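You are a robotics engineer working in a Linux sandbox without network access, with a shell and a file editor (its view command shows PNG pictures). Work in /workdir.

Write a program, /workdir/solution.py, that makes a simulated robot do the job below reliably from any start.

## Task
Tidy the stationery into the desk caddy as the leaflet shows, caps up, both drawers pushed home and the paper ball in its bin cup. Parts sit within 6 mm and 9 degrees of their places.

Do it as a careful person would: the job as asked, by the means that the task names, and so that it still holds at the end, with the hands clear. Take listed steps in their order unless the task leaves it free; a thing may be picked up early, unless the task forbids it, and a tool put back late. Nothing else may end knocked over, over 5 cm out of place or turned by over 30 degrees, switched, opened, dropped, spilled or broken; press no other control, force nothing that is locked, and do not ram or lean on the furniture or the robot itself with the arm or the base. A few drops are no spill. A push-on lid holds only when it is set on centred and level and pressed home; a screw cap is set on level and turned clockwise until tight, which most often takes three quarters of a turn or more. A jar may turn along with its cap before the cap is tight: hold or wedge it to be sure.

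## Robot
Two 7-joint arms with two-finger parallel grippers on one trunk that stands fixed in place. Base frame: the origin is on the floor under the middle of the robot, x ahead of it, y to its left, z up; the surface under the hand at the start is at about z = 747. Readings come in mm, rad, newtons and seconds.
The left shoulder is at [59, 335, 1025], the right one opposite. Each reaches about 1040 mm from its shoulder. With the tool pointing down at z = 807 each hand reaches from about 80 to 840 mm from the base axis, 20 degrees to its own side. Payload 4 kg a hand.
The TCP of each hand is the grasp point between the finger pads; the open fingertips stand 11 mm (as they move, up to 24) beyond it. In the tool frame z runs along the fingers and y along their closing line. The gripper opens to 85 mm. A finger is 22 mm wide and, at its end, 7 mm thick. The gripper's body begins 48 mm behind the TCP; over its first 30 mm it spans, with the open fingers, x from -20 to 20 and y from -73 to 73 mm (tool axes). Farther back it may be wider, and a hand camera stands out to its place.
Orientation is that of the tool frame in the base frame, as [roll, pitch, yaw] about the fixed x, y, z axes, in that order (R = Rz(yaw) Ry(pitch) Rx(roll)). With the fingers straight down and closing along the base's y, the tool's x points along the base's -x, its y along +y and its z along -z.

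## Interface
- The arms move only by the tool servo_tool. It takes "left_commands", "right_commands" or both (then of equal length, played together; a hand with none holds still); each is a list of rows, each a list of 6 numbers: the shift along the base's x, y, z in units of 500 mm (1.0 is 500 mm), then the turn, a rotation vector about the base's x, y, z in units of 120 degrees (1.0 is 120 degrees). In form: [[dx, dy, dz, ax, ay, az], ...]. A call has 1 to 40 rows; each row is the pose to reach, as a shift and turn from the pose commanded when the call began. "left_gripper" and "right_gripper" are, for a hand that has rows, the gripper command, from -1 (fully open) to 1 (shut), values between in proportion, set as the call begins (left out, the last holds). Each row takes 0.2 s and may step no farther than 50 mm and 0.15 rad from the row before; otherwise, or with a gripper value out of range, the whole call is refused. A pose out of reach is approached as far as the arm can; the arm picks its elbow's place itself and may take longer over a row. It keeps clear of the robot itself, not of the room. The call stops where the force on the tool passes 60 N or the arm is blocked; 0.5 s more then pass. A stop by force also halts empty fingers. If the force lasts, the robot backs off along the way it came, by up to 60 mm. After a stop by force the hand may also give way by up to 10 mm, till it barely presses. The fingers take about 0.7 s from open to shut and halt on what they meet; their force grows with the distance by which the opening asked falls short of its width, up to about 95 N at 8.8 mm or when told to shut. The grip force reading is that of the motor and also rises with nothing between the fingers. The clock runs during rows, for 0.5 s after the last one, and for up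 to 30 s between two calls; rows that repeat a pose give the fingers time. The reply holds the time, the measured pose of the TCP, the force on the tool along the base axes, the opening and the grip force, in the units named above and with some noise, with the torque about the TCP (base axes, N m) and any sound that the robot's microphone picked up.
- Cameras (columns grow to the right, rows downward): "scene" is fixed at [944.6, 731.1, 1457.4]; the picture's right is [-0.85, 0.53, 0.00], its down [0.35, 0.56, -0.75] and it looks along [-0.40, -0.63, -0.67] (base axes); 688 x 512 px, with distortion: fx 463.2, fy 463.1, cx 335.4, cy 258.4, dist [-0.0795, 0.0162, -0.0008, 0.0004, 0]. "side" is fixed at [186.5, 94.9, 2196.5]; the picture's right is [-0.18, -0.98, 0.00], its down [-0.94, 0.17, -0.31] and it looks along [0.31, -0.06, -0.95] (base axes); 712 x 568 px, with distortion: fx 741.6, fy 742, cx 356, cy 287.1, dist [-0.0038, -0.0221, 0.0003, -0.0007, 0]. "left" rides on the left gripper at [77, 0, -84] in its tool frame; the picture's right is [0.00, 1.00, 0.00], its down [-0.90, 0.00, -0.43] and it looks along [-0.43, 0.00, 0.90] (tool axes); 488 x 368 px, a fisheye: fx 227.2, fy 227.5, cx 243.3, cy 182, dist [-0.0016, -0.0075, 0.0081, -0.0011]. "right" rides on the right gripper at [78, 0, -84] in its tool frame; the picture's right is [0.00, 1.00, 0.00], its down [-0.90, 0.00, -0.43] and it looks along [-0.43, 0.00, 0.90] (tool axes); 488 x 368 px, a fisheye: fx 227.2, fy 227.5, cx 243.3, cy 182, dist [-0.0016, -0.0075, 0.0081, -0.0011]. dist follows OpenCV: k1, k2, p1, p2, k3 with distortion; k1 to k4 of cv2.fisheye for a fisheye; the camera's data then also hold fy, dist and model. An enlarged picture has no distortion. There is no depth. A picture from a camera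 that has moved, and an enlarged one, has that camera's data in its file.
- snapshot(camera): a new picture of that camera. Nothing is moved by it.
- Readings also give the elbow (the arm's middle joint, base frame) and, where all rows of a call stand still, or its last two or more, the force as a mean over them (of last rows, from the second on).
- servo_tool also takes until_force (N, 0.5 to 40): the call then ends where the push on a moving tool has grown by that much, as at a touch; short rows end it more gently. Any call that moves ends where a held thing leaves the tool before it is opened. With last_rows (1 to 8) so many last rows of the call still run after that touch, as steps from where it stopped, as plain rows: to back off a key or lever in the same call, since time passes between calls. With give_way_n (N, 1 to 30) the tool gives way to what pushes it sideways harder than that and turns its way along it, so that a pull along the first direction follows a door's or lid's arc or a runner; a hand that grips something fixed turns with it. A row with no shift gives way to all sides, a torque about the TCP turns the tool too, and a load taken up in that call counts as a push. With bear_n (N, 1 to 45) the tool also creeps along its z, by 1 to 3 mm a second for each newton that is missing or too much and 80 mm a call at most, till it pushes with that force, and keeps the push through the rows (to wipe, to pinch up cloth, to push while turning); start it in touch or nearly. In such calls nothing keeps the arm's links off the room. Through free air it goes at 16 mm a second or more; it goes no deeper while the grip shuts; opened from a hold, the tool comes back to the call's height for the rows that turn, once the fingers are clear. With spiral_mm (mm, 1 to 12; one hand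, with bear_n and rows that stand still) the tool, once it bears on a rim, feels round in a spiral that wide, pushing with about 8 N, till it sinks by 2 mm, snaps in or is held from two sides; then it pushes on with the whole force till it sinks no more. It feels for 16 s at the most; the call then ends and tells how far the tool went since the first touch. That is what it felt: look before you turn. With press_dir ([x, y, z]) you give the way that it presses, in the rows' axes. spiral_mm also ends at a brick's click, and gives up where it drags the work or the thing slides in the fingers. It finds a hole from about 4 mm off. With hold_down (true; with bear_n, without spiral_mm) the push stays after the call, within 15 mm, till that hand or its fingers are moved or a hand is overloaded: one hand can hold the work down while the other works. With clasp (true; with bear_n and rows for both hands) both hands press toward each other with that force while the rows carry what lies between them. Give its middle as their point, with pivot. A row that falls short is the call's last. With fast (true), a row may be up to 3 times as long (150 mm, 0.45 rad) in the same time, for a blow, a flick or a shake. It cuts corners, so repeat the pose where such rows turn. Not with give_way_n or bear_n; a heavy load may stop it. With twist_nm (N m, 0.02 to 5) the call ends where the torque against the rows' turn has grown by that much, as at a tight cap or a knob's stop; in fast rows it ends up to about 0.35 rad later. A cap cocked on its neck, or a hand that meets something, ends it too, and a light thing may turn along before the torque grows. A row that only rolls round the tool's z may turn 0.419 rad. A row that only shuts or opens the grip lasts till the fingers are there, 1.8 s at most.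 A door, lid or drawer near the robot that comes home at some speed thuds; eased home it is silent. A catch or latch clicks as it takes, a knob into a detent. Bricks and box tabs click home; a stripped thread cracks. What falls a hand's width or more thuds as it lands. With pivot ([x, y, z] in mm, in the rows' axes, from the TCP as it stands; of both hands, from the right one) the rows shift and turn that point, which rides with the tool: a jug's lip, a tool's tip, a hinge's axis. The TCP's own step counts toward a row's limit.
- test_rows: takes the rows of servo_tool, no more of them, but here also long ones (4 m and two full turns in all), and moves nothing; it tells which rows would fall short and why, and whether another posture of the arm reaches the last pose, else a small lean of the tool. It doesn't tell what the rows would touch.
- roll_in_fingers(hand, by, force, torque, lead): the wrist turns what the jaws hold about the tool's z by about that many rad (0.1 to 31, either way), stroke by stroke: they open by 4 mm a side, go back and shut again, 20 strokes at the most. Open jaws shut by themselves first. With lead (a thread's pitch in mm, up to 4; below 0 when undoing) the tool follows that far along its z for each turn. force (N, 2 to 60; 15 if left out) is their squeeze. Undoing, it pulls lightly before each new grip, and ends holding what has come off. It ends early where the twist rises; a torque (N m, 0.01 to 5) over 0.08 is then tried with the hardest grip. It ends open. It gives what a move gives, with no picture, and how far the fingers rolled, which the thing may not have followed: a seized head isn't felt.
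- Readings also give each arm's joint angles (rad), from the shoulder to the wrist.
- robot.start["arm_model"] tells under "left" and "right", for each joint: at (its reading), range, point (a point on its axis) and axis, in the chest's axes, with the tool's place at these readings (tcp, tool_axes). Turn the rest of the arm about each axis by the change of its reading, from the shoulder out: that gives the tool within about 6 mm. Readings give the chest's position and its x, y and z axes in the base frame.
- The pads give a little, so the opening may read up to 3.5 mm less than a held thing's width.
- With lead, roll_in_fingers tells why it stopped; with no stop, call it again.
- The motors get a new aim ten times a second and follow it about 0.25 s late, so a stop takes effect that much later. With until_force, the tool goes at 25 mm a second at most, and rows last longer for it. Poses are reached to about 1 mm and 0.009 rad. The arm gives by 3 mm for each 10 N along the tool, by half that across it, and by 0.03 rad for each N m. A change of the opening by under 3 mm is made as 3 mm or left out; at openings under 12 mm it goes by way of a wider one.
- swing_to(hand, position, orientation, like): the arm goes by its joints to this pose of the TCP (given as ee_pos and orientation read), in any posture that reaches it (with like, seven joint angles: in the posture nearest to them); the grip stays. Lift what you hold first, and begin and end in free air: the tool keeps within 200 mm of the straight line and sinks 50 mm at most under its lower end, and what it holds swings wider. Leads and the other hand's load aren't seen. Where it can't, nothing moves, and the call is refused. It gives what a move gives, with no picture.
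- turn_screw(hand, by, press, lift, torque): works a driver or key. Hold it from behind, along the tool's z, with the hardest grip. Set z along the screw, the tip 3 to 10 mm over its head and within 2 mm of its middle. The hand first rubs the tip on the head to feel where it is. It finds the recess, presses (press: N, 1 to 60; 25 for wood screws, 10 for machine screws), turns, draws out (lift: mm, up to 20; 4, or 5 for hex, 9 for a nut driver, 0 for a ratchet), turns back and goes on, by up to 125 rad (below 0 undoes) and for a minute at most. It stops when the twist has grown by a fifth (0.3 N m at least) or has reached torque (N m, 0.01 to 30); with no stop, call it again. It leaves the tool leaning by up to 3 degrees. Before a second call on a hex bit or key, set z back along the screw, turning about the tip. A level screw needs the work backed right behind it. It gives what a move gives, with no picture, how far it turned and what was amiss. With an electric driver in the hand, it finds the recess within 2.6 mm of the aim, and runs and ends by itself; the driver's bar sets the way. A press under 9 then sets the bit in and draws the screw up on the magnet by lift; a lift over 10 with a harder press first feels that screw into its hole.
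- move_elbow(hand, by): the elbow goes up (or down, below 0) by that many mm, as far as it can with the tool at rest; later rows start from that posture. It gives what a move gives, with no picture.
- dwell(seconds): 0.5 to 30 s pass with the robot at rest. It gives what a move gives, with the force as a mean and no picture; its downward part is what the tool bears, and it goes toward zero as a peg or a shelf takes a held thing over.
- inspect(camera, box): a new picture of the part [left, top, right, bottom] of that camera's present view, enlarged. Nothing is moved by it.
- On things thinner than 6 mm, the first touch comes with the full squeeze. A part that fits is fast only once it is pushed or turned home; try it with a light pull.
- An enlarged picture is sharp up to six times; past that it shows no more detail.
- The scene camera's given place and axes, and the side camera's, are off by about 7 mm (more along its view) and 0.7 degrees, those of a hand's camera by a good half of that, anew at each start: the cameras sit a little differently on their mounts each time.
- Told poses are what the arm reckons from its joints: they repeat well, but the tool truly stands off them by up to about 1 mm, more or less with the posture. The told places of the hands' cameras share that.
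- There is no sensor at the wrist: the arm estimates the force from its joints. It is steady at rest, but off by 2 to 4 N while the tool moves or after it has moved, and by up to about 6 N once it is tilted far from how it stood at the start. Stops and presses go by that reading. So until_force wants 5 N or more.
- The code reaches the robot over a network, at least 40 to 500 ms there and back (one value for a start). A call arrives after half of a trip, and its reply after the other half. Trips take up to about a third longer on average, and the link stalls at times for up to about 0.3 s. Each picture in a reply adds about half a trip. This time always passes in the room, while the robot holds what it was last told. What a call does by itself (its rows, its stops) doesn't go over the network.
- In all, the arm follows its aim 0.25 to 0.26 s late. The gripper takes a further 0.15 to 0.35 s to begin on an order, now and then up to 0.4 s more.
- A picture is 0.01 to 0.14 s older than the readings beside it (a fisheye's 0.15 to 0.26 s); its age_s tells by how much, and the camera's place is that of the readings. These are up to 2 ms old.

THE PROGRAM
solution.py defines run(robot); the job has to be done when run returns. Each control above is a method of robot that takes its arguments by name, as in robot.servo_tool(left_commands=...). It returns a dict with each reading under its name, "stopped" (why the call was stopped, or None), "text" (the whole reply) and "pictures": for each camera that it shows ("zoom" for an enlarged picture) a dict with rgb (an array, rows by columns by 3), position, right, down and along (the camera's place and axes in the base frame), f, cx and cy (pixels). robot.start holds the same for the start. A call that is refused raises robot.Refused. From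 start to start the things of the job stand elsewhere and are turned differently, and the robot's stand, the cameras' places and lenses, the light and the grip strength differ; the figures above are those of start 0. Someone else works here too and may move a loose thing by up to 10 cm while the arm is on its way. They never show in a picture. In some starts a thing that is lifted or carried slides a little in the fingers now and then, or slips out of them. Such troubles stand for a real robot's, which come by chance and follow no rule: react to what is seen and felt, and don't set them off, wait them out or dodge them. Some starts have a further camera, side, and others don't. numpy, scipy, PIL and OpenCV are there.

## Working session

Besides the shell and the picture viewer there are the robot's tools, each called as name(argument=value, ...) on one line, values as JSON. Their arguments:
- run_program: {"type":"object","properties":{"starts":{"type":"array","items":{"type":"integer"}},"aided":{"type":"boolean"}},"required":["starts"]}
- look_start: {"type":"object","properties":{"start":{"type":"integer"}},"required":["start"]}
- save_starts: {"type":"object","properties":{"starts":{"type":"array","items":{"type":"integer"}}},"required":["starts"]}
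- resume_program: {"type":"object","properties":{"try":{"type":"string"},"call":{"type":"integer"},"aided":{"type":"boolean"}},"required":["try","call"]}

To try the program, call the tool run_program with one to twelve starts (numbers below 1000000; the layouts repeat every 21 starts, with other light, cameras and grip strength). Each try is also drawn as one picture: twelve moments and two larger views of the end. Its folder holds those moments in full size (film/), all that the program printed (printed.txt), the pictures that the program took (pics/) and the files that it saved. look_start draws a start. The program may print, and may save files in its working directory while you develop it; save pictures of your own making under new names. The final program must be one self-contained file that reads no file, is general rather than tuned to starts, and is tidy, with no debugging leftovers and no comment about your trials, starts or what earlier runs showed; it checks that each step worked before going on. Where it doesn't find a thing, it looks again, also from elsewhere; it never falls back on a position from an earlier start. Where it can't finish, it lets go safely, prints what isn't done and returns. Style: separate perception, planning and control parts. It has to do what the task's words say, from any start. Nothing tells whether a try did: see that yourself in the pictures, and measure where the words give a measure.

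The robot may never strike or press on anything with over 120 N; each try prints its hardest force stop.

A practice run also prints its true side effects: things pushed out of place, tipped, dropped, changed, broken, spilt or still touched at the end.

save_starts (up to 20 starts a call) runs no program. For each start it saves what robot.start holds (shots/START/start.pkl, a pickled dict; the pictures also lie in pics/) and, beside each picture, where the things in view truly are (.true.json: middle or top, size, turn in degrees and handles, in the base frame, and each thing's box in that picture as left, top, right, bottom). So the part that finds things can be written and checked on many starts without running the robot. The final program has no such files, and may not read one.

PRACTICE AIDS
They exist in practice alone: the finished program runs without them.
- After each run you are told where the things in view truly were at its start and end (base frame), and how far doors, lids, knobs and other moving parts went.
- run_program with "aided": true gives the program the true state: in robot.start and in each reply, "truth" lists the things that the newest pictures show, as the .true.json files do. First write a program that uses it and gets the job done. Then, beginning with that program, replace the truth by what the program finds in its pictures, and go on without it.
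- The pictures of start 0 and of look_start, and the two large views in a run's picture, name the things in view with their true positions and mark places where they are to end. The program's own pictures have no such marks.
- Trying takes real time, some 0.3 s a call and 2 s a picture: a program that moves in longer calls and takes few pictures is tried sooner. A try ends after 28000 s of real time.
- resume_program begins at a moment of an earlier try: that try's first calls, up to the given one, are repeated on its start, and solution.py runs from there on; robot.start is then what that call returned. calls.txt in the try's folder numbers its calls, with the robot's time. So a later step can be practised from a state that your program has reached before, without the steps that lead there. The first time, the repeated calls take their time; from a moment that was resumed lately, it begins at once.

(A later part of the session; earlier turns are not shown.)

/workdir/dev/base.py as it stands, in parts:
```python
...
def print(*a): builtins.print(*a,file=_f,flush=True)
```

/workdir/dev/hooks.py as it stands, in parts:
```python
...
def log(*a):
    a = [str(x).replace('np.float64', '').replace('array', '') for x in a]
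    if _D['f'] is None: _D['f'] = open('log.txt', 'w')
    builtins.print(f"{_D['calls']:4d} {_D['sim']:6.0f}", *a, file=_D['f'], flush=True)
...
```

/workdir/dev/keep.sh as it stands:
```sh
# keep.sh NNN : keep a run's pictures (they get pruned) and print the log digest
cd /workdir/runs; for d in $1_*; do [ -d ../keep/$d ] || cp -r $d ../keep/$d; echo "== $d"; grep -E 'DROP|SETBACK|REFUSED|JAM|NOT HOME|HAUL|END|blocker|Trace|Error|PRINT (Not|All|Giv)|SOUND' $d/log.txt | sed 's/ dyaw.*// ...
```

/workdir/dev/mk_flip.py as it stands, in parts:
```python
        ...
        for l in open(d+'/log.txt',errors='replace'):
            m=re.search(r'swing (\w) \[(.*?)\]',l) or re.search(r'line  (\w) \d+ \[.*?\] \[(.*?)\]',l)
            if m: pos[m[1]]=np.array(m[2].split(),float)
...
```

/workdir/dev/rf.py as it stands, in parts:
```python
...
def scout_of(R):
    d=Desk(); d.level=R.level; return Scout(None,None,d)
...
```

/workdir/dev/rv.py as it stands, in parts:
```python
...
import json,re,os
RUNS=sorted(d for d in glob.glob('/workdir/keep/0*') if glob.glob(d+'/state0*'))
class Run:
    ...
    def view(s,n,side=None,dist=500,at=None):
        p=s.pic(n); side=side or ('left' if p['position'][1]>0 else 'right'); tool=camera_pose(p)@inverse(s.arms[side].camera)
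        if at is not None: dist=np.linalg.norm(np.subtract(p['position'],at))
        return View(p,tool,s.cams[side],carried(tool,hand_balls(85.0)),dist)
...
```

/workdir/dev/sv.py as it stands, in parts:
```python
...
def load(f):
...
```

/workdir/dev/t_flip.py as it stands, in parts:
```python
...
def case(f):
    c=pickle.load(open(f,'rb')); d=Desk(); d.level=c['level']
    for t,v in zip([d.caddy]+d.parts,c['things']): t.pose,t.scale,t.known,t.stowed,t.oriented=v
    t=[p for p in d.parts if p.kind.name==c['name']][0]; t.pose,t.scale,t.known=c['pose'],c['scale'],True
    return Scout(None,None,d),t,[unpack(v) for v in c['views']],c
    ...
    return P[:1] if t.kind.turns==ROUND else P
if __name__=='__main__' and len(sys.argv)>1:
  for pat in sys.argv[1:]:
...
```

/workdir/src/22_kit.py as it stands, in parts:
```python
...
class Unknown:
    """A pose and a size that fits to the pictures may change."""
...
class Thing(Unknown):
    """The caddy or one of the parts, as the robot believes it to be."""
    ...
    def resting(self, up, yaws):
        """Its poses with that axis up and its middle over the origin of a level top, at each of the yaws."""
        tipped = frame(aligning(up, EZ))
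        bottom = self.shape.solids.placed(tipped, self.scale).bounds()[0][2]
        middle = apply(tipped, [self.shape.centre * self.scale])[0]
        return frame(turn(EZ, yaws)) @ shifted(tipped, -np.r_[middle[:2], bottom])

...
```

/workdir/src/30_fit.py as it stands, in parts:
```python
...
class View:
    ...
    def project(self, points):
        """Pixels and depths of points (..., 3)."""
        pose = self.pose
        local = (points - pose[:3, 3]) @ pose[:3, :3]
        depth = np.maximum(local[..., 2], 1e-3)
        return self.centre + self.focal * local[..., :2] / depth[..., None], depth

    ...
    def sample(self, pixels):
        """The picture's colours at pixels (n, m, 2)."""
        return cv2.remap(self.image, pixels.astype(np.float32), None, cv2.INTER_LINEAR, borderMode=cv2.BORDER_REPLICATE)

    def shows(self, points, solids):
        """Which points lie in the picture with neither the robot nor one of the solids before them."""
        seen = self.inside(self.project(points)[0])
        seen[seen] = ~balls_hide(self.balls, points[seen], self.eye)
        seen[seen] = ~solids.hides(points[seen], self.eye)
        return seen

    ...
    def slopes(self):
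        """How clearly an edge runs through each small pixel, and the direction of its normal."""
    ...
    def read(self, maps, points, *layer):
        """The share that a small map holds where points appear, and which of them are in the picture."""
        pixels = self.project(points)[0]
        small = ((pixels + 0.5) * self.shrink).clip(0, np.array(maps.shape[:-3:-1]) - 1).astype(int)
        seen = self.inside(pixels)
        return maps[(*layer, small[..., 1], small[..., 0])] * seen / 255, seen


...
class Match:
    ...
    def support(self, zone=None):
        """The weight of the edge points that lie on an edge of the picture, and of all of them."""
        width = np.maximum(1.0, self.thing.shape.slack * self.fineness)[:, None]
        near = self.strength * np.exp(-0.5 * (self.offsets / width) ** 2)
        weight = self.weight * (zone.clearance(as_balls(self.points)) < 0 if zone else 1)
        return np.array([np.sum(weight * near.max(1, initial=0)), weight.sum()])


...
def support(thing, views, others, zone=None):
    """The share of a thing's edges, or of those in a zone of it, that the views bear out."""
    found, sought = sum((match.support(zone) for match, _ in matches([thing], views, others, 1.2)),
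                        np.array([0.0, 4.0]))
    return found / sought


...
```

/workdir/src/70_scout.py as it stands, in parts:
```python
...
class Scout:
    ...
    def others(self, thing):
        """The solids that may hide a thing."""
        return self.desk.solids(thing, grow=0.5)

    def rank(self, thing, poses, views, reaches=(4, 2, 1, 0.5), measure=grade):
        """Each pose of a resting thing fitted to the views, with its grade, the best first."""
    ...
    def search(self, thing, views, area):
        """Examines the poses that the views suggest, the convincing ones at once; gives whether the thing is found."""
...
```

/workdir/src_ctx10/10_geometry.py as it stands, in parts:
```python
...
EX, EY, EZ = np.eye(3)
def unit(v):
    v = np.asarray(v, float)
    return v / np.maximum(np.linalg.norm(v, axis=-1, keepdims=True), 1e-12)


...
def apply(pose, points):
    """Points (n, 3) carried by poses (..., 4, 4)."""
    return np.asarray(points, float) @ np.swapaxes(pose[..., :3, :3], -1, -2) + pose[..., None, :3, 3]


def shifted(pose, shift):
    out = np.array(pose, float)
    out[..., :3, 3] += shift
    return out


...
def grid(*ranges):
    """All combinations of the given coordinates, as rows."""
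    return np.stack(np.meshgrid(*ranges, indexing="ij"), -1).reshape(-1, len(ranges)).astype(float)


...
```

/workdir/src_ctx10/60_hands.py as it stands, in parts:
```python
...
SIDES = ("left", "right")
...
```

```bash
cd /workdir; sh dev/keep.sh 044 12 | grep -v "PRINT Not"; for d in runs/044*; do echo == $d; grep -a "examine \(stapler\|punch\|paste stick\) False\|DONE" $d/log.txt | sed 's/ | err \[[^]]*\]//; s/[()]//g' | awk '{$1=$1};1' | sed 's/\(\[[0-9.]*, [0-9.]*\), [^]]*\]/\1]/; s/examine //; s/False //' | tr '\n' ';'; echo; done
```

```text
== 044_start126
 206    430 DROP staple box [-0. -0. -1.] [ 520. -240.  757.]
 383    734 DROP punch [-0. -0. -1.] [520. 220. 765.]
 511    938 DROP memo block [1. 0. 0.] [520. 220. 783.]
 546    988 SETBACK memo block the memo block slipped out of the fingers | err [ 0.15  0.6  23.77]
 707   1285 DROP paste stick [-0. -0. -1.] [480. 200. 794.]
 851   1562 SETBACK stapler the stapler slipped out of the fingers | err [51.49 -7.13  8.62]
 893   1642 SETBACK stapler the stapler slipped out of the fingers | err [ 4.31 -0.88  2.83]
 932   1715 REFUSED it found no way there; nothing moved left [632.2145431892019, 274.7752356283895, 843.0600343656005] [-0.53  0.87 -0.29  1.9   1.58
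1016   1857 END 550 MB rt 1772 cpu 167
== 044_start127
 183    418 DROP staple box [-0. -0. -1.] [440. 200. 767.]
 278    593 REFUSED it found no way there; nothing moved left [665.4989897774713, -34.72996620081801, 928.3216999891356] [ 0.24  0.7  -0.3   1.67 -1.4
 331    702 DROP punch [0. 1. 0.] [460. 220. 786.]
 454    930 REFUSED it found no way there; nothing moved right [639.4548341414297, -64.0274386533327, 978.4115325215942] [ 0.29  0.48 -0.31  1.87 -1.4
 476    976 DROP memo block [-1. -0. -0.] [460. 221. 794.]
 514   1029 SETBACK memo block the memo block slipped out of the fingers | err [11.32 -1.05 32.25]
 550   1082 REFUSED it found no way there; nothing moved right [759.0675321221612, 197.56969815839125, 1137.1986798539006] [ 0.34  0.89 -0.22  0.87 -1
 633   1237 DROP paste stick [0. 1. 0.] [460. 220. 769.]
 801   1574 DROP stapler [0. 1. 0.] [520. 380. 767.]
 921   1810 END 824 MB rt 1686 cpu 137
== 044_start128
 195    371 DROP staple box [-0. -0. -1.] [700. 121. 757.]
 334    583 REFUSED it found no way there; nothing moved left [744.8345989436361, 194.57929540689477, 843.8091326806316] [-0.09  0.86 -0.52  1.67 -1.3
 348    603 DROP punch [0. 1. 0.] [680. 200. 775.]
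 419    731 REFUSED it found no way there; nothing moved right [807.1085013620796, 88.82462758755162, 919.0069718730435] [ 0.47  0.96 -0.16  1.23 -1.3
 527    899 DROP memo block [-0. -0. -1.] [680. 200. 784.]
 647   1087 DROP paste stick [0. 1. 0.] [680. 200. 760.]
 809   1363 DROP stapler [-0. -0. -1.] [681. 200. 763.]
 901   1504 END 859 MB rt 1479 cpu 145
== 044_start129
 207    402 DROP staple box [-0. -0. -1.] [500. 280. 752.]
 341    607 DROP punch [-0. -0. -1.] [500. 300. 759.]
 491    850 DROP memo block [-0. -0. -1.] [500. 300. 778.]
 614   1043 DROP paste stick [0. 1. 0.] [501. 301. 757.]
 659   1130 SETBACK paste stick the paste stick isn't where it was | err [-0.22 -1.32 -0.15]
 807   1365 DROP stapler [-0. -0. -1.] [500. 300. 756.]
 900   1505 END 744 MB rt 1497 cpu 147
== 044_start131
 183    373 DROP staple box [-0. -0. -1.] [500.  80. 764.]
 305    576 REFUSED it found no way there; nothing moved left [716.2214800678696, 94.0457580131926, 904.7951417812842] [ 0.19  0.71 -0.3   1.71 -1.34 
 323    606 DROP punch [-0. -0. -1.] [520. 240. 772.]
 361    674 REFUSED it found no way there; nothing moved left [715.8463800877964, 91.61354494761417, 932.4825214930786] [-0.26  0.81 -0.74  1.72 -0.92
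 490    899 DROP memo block [-1. -0. -0.] [520. 221. 792.]
 637   1161 DROP paste stick [-0. -0. -1.] [520. 221. 802.]
 696   1273 SETBACK paste stick the paste stick isn't where it was | err [-4.89  0.42  0.97]
 717   1306 REFUSED it found no way there; nothing moved right [733.540617194289, -33.89559373236722, 940.5024955933659] [ 0.26  0.74 -0.39  1.57 -1.5
 867   1562 DROP stapler [0. 1. 0.] [521. 220. 766.]
 940   1703 REFUSED it found no way there; nothing moved left [420.8410125261559, -211.72564179950572, 1011.2350642054399] [1.74 0.72 0.53 1.74 1.44 0
 942   1706 REFUSED it found no way there; nothing moved left [420.8410125261559, -211.72564179950572, 1011.2350642054399] [1.74 0.72 0.53 1.74 1.44 0
== runs/044_start126
275 525 DONE staple box [-0.3 0.7 0.4] dyaw -179 tilt 180;283 541 punch [0.62, 0.28] 0 dyaw -0 tilt 0;400 764 punch [0.63, 0.55] 180 dyaw 1 tilt 177;476 874 DONE punch [-1.1 1. 0.8] dyaw 109 tilt 90;624 1104 DONE memo block [-0.1 1. 0.6] dyaw 145 tilt 90;633 1122 paste stick [0.75] 0 dyaw 135 tilt 0;728 1333 paste stick [0.51, 0.46] 177 dyaw 42 tilt 179;731 1339 paste stick [0.59, 0.51] 177 dyaw 33 tilt 179;825 1505 DONE paste stick [-0.9 1.6 0.2] dyaw -23 tilt 0;834 1524 stapler [0.72, 0.44] 0 dyaw 0 tilt 0;871 1603 stapler [0.72, 0.52] 90 dyaw -0 tilt 90;911 1675 stapler [0.69, 0.46] 90 dyaw 0 tilt 90;1003 1835 DONE stapler [0. 0.7 2.7] dyaw 65 tilt 90;
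== runs/044_start127
254 537 DONE staple box [-0.3 0.3 0.3] dyaw -180 tilt 180;263 558 punch [0.68, 0.25] 0 dyaw -0 tilt 0;351 742 punch [0.65, 0.54] 90 dyaw 0 tilt 90;431 884 DONE punch [-0.5 0.7 2.5] dyaw 163 tilt 90;596 1158 DONE memo block [0.2 0.4 0.7] dyaw 121 tilt 90;605 1178 paste stick [0.79] 0 dyaw 157 tilt 0;652 1285 paste stick [0.69, 0.62] 88 dyaw -1 tilt 90;656 1294 paste stick [0.59, 0.48] 88 dyaw -1 tilt 90;733 1424 DONE paste stick [-0.6 1.3 2. ] dyaw 53 tilt 0;743 1447 stapler [0.75, 0.58] 0 dyaw 0 tilt 0;815 1599 stapler [0.73, 0.57] 90 dyaw 0 tilt 90;903 1771 DONE stapler [-0.8 2.1 2.7] dyaw 21 tilt 90;
== runs/044_start128
279 484 DONE staple box [-0.6 1.3 0.7] dyaw -0 tilt 180;288 500 punch [0.62, 0.31] 0 dyaw 0 tilt 0;364 626 punch [0.65, 0.46] 90 dyaw 7 tilt 0;458 772 DONE punch [-1. 0.3 0.7] dyaw 57 tilt 90;604 1004 DONE memo block [-0.4 0.8 0.7] dyaw 180 tilt 180;615 1025 paste stick [0.78] 0 dyaw -59 tilt 0;664 1129 paste stick [0.81, 0.75] 90 dyaw 0 tilt 90;668 1136 paste stick [0.81, 0.77] 90 dyaw 0 tilt 90;671 1139 paste stick [0.82, 0.78] 90 dyaw 0 tilt 90;741 1234 DONE paste stick [-0.7 0.5 0.5] dyaw -28 tilt 0;751 1255 stapler [0.71, 0.5] 0 dyaw -0 tilt 0;827 1391 stapler [0.69, 0.56] 180 dyaw -0 tilt 180;882 1467 DONE stapler [-0.6 0.6 0.8] dyaw 46 tilt 90;
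== runs/044_start129
276 496 DONE staple box [-0.6 1. 0.3] dyaw -0 tilt 180;284 508 punch [0.63, 0.21] 0 dyaw -0 tilt 0;357 633 punch [0.74, 0.68] 180 dyaw -0 tilt 180;361 641 punch [0.72, 0.49] 179 dyaw -0 tilt 180;420 713 DONE punch [-0.8 0.8 1.1] dyaw 53 tilt 90;569 952 DONE memo block [-0.1 0.3 0.2] dyaw -180 tilt 180;580 974 paste stick [0.88] 0 dyaw -62 tilt 0;632 1086 paste stick [0.54, 0.54] 93 dyaw -179 tilt 90;636 1093 paste stick [0.5, 0.47] 92 dyaw -179 tilt 90;639 1098 paste stick [0.51, 0.5] 92 dyaw -179 tilt 90;739 1236 DONE paste stick [-0.8 1.3 0.5] dyaw -123 tilt 0;748 1252 stapler [0.72, 0.43] 0 dyaw -0 tilt 0;826 1396 stapler [0.75, 0.52] 180 dyaw -0 tilt 179;883 1478 DONE stapler [-0.3 0.9 0.5] dyaw -51 tilt 90;
== runs/044_start131
253 475 DONE staple box [0. 0.9 0.6] dyaw 0 tilt 180;262 493 punch [0.72, 0.34] 0 dyaw -0 tilt 0;340 636 punch [0.68, 0.44] 179 dyaw 0 tilt 180;454 825 DONE punch [-1.2 0.4 0.4] dyaw 120 tilt 90;564 1009 DONE memo block [-0.7 0.2 0.2] dyaw 115 tilt 90;576 1035 paste stick [0.8] 0 dyaw 88 tilt 0;654 1196 paste stick [0.54, 0.5] 178 dyaw 130 tilt 180;658 1205 paste stick [0.62, 0.54] 178 dyaw 130 tilt 180;772 1368 DONE paste stick [-0.9 0.3 0.7] dyaw -103 tilt 0;781 1386 stapler [0.6, 0.39] 0 dyaw 0 tilt 0;885 1594 stapler [0.65, 0.46] 90 dyaw 0 tilt 90;975 1750 DONE stapler [0.3 1.7 1.1] dyaw -162 tilt 90;
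```

```bash
cd /workdir && ls keep/044_start129/v06* keep/044_start126/v02[2-7]* | tr '\n' ' '; python3 -c "
import cv2,numpy as np
L=['044_start129/v0639_examine.jpg','044_start128/v0671_examine.jpg','044_start126/v0731_examine.jpg']
ims=[cv2.imread('keep/'+f) for f in L]
ims[2]=np.hstack([ims[2],cv2.imread('keep/044_start126/v0275_examine.jpg')[:,:488]])
cv2.imwrite('my/a.png',np.vstack(ims))"
```

```text
keep/044_start126/v0224_examine.jpg keep/044_start126/v0226_examine.jpg keep/044_start126/v0227_glance.jpg keep/044_start126/v0228_glance.jpg keep/044_start126/v0229_glance.jpg keep/044_start126/v0230_glance.jpg keep/044_start126/v0231_glance.jpg keep/044_start126/v0232_glance.jpg keep/044_start126/v0233_glance.jpg keep/044_start126/v0239_glance.jpg keep/044_start126/v0245_held.jpg keep/044_start126/v0257_held.jpg keep/044_start126/v0263_held.jpg keep/044_start126/v0269_held.jpg keep/044_start126/v0275_examine.jpg keep/044_start129/v0607_held.jpg keep/044_start129/v0639_examine.jpg keep/044_start129/v0645_examine.jpg keep/044_start129/v0646_glance.jpg keep/044_start129/v0647_glance.jpg keep/044_start129/v0648_glance.jpg keep/044_start129/v0659_glance.jpg keep/044_start129/v0665_examine.jpg keep/044_start129/v0666_glance.jpg keep/044_start129/v0672_glance.jpg keep/044_start129/v0678_held.jpg keep/044_start129/v0687_held.jpg keep/044_start129/v0696_glance.jpg 
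```

View /workdir/my/a.png

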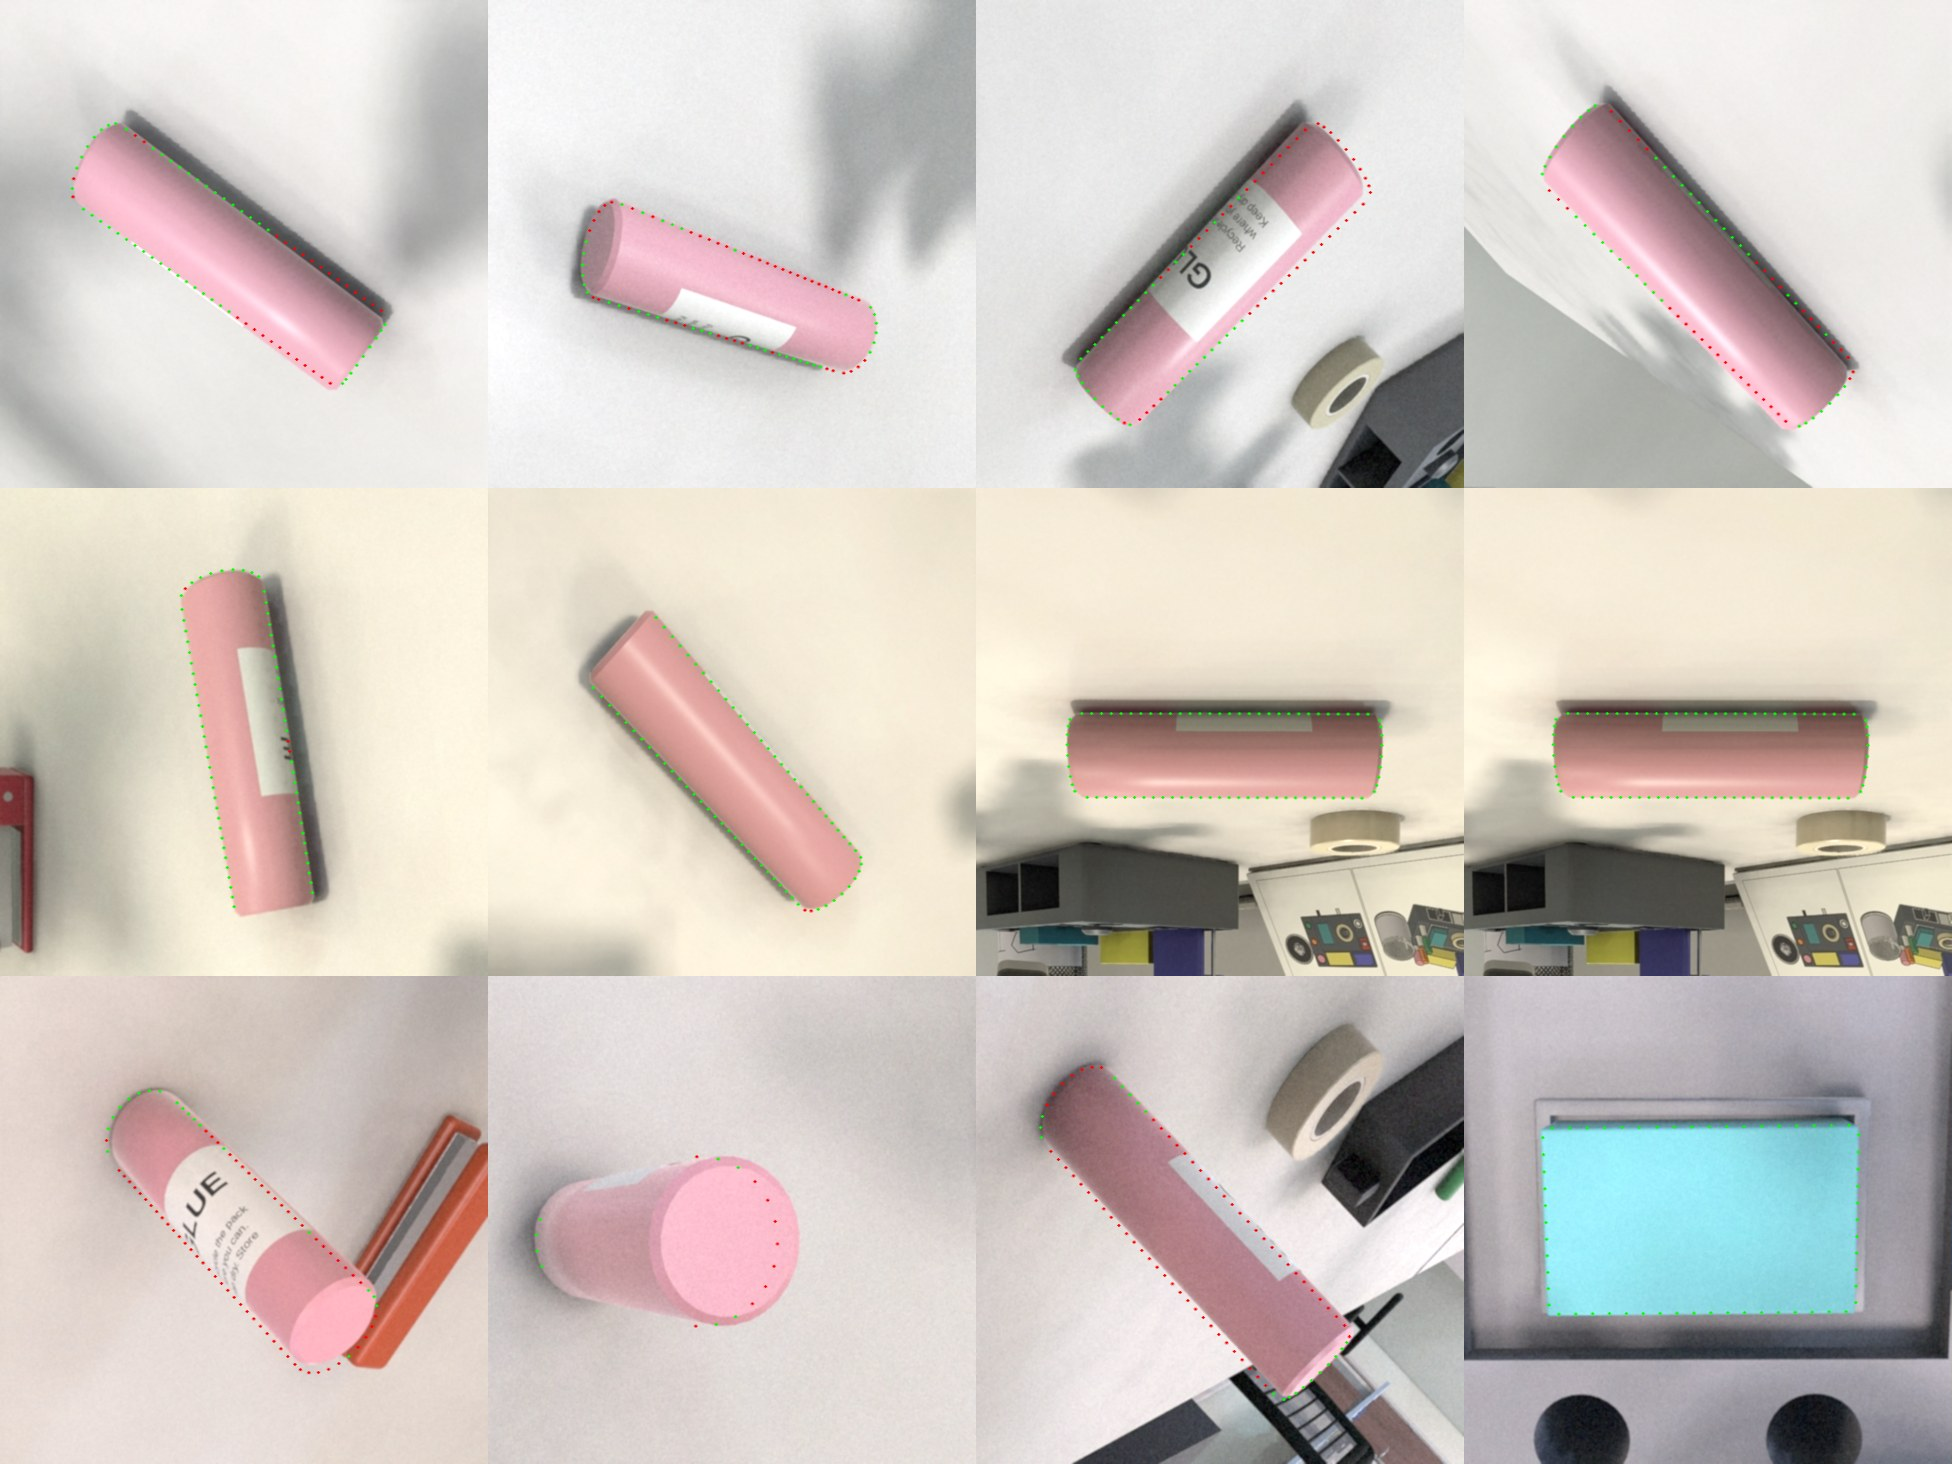

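```bash
cd /workdir && cat > dev/mk_flip2.py <<'EOF'
"""adds the views of tumbled parts (after a DROP in x_flat runs) to flip/"""
exec(open('/workdir/dev/t_flip.py').read().split("if __name__")[0])
def pack(v): return dict(image=v.image.astype(np.float16),focal=v.focal,centre=v.centre,told=v.told,tool=v.tool,balls=v.balls,grain=v.grain,shrink=v.shrink,size=v.size,cam=(v.camera.pose,v.camera.white))
for d in sorted(glob.glob('/workdir/keep/'+sys.argv[1]+'*')):
    R=Run(d); states=[pickle.load(open(f,'rb')) for f in sorted(glob.glob(d+'/state*'))]
    L=open(d+'/log.txt',errors='replace').read().splitlines()
    for i,l in enumerate(L):
        m=re.match(r' *(\d+) +\d+ DROP (.*?) \[(.*?)\] \[(.*?)\]',l)
        if not m or 'memo' in m[2]: continue
        name,up,at=m[2],np.array(m[3].split(),float),np.array(m[4].split(),float); ex=[]; pos=[]
        for k in L[i+1:]:
            q=re.search(r'swing (\w) \[(.*?)\]',k)
            if q: pos.append((q[1],np.array(q[2].split(),float)))
            if f'examine {name} False' in k: ex.append(int(k.split()[0]))
            if f'examine {name} True' in k: break
        k=R.nums.index(R.num(ex[-1])); V=[]
        for n in R.nums[k-len(ex):k+1]:
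            c={s:R.view(n,s,at=at) for s in SIDES}
            s=min(((np.linalg.norm(c[s].tool[:3,3]-p),s) for s in SIDES for h,p in pos if h==s[0]))[1]; c[s].error=Unknown(); V.append(c[s])
        st=[s for s in states if s['calls']<=ex[0]][-1]; S=scout_of(R); t=Thing(KINDS[name],None,R.scale)
        P=[shifted(p,np.r_[at[:2],R.level]) for p in t.resting(up,np.arange(12)*np.pi/6)]
        g,pose=S.rank(t,P,V)[0]; print(d[-3:],name,up,len(V),round(g,2))
        pickle.dump(dict(run=os.path.basename(d),call=ex[-1],where='fell',name=name,pose=pose,scale=R.scale,level=R.level,things=st['things'],views=[pack(v) for v in V]),open(f"/workdir/flip/{name.split()[-1]}_fell_{os.path.basename(d)}_{ex[-1]}.pkl",'wb'))
EOF
export OMP_NUM_THREADS=1; sed "s/^NAMES_=.*/NAMES_=['staple box']/" dev/mk_flip.py > /tmp/mk.py; (python3 /tmp/mk.py & python3 dev/mk_flip2.py 044 | tr '\n' ';'; wait); grep -a "search  paste" keep/044*/log.txt | cut -c10-170 | head -20
```

```text
126 staple box [-0. -0. -1.] 2 0.91;126 punch [-0. -0. -1.] 2 0.63;126 paste stick [-0. -0. -1.] 3 0.75;127 staple box [-0. -0. -1.] 2 0.96;127 punch [0. 1. 0.] 2 0.65;127 paste stick [0. 1. 0.] 3 0.79;127 stapler [0. 1. 0.] 2 0.73;128 staple box [-0. -0. -1.] 2 0.91;128 punch [0. 1. 0.] 2 0.65;128 paste stick [0. 1. 0.] 4 0.81;128 stapler [-0. -0. -1.] 2 0.68;129 staple box [-0. -0. -1.] 2 0.91;129 punch [-0. -0. -1.] 3 0.6;129 paste stick [0. 1. 0.] 4 0.82;129 stapler [-0. -0. -1.] 2 0.75;131 staple box [-0. -0. -1.] 2 0.68;131 punch [-0. -0. -1.] 2 0.66;131 paste stick [-0. -0. -1.] 3 0.74;131 stapler [0. 1. 0.] 2 0.65;Counter({('staple box', 'desk'): 49, ('staple box', 'seat'): 48})
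start126/log.txt: 719   1302 search  paste stick [((0.54), ([479., 199., 795.]), 0)] 
start126/log.txt: 719   1302 search  paste stick [((0.13), ([471., 215., 760.]), 90), ((0.1), ([482., 217., 761.]), 90), ((0.1), ([508., 190., 760.]), 90)] 
start126/log.txt: 719   1302 search  paste stick [((0.59), ([480., 197., 793.]), 177), ((0.51), ([488., 187., 799.]), 162), ((0.5), ([492., 196., 799.]), 15)] 
start126/log.txt: 719   1302 search  paste stick [] 
start126/log.txt: 719   1302 search  paste stick [] 
start126/log.txt: 719   1302 search  paste stick [] 
start127/log.txt: 643   1253 search  paste stick [((0.15), ([453., 256., 804.]), 0), ((0.14), ([448., 244., 804.]), 0), ((0.12), ([454., 188., 804.]), 0)] 
start127/log.txt: 643   1253 search  paste stick [((0.63), ([457., 221., 769.]), 90), ((0.32), ([455., 212., 770.]), 90), ((0.23), ([456., 242., 770.]), 90)] 
start127/log.txt: 643   1253 search  paste stick [((0.64), ([457., 221., 769.]), 88), ((0.62), ([457., 221., 770.]), 91)] 
start127/log.txt: 643   1253 search  paste stick [] 
start127/log.txt: 643   1253 search  paste stick [] 
start127/log.txt: 643   1253 search  paste stick [] 
start128/log.txt: 657   1100 search  paste stick [((0.24), ([652., 188., 794.]), 0), ((0.21), ([662., 195., 794.]), 0), ((0.14), ([684., 204., 794.]), 0)] 
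start128/log.txt: 657   1100 search  paste stick [((0.68), ([681., 201., 760.]), 90), ((0.63), ([680., 200., 760.]), 90), ((0.48), ([670., 194., 760.]), 90)] 
start128/log.txt: 657   1100 search  paste stick [((0.67), ([681., 201., 759.]), 90), ((0.65), ([681., 201., 760.]), 89), ((0.61), ([680., 201., 763.]), 96)] 
start128/log.txt: 657   1100 search  paste stick [] 
start128/log.txt: 657   1100 search  paste stick [] 
start128/log.txt: 657   1100 search  paste stick [] 
start129/log.txt: 625   1059 search  paste stick [((0.18), ([479., 283., 788.]), 0), ((0.16), ([495., 290., 788.]), 0), ((0.14), ([507., 296., 788.]), 0)] 
start129/log.txt: 625   1059 search  paste stick [((0.63), ([503., 296., 753.]), 90), ((0.59), ([501., 295., 753.]), 90), ((0.43), ([491., 289., 753.]), 90)] 
```

```bash
cd /workdir && grep -n askew src/*.py | cut -c1-130; cat > /tmp/lab.py <<'EOF'
exec(open('/workdir/dev/t_flip.py').read().split("if __name__")[0])
K=4; a,b=np.meshgrid(np.arange(-28*K,28*K)/K,np.arange(-18*K,18*K)/K); ims=[]; stats={'top':[],'bottom':[],'side':[]}
for f in sorted(glob.glob('/workdir/flip/box_*')):
    S,t,V,c=case(f); g,t.pose=S.rank(t,[t.pose],V)[0]
    for v in V:
        if support(t,[v],S.others(t))<0.5: continue
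        for k,z,n in (('top',19.1,EZ),('bottom',0,-EZ)):
            if (t.pose[:3,:3]@n)@unit(v.eye-t.middle)>0.25:
                im=(v.sample(v.project(apply(t.pose,np.c_[b.ravel(),a.ravel(),0*a.ravel()+z]*t.scale))[0].reshape(*a.shape,2))/v.camera.white*170).clip(0,255).astype(np.uint8)[:,:,::-1]
                P=apply(t.pose,grid((-7.5,0,7.5),(-11,-4,4,11),[z])*t.scale); P=P[v.shows(P+t.pose[:3,:3]@n,S.others(t))]
                if len(P)<6: continue
                busy=v.read((255*cv2.blur(v.slopes[0],(7,7))).astype(np.uint8),P)[0]; stats[k].append((busy.mean(),busy.min(),busy.max())); ims.append((k,busy.mean(),im))
for k,s in stats.items():
    if s: print(k,len(s),np.percentile(s,[0,5,50,100],0).T)
top=sorted([i for i in ims if i[0]=='top'],key=lambda i:i[1]); L=[i[2] for i in top[:8]+top[8::len(top)//9][:8]+[i for i in ims if i[0]=='bottom'][:8]]
cv2.imwrite('/workdir/my/a.png',np.vstack([np.hstack(L[i:i+8]) for i in (0,8,16)]))
EOF
OMP_NUM_THREADS=1 python3 /tmp/lab.py
```

```text
src/22_kit.py:325:    def askew(self):
src/22_kit.py:340:        turned = self.half_turns(None if self.strayed or self.askew else [EZ])
src/70_scout.py:106:            likely = doubt(5, 6) if guess.askew else doubt((5, 5, 0.7), (tilt, tilt, 6))
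top 170 [[0.   0.37 0.72 0.9 ]
 [0.   0.02 0.37 0.78]
 [0.   0.56 0.96 1.  ]]
bottom 8 [[0.   0.   0.   0.02]
 [0.   0.   0.   0.01]
 [0.   0.   0.02 0.05]]
```

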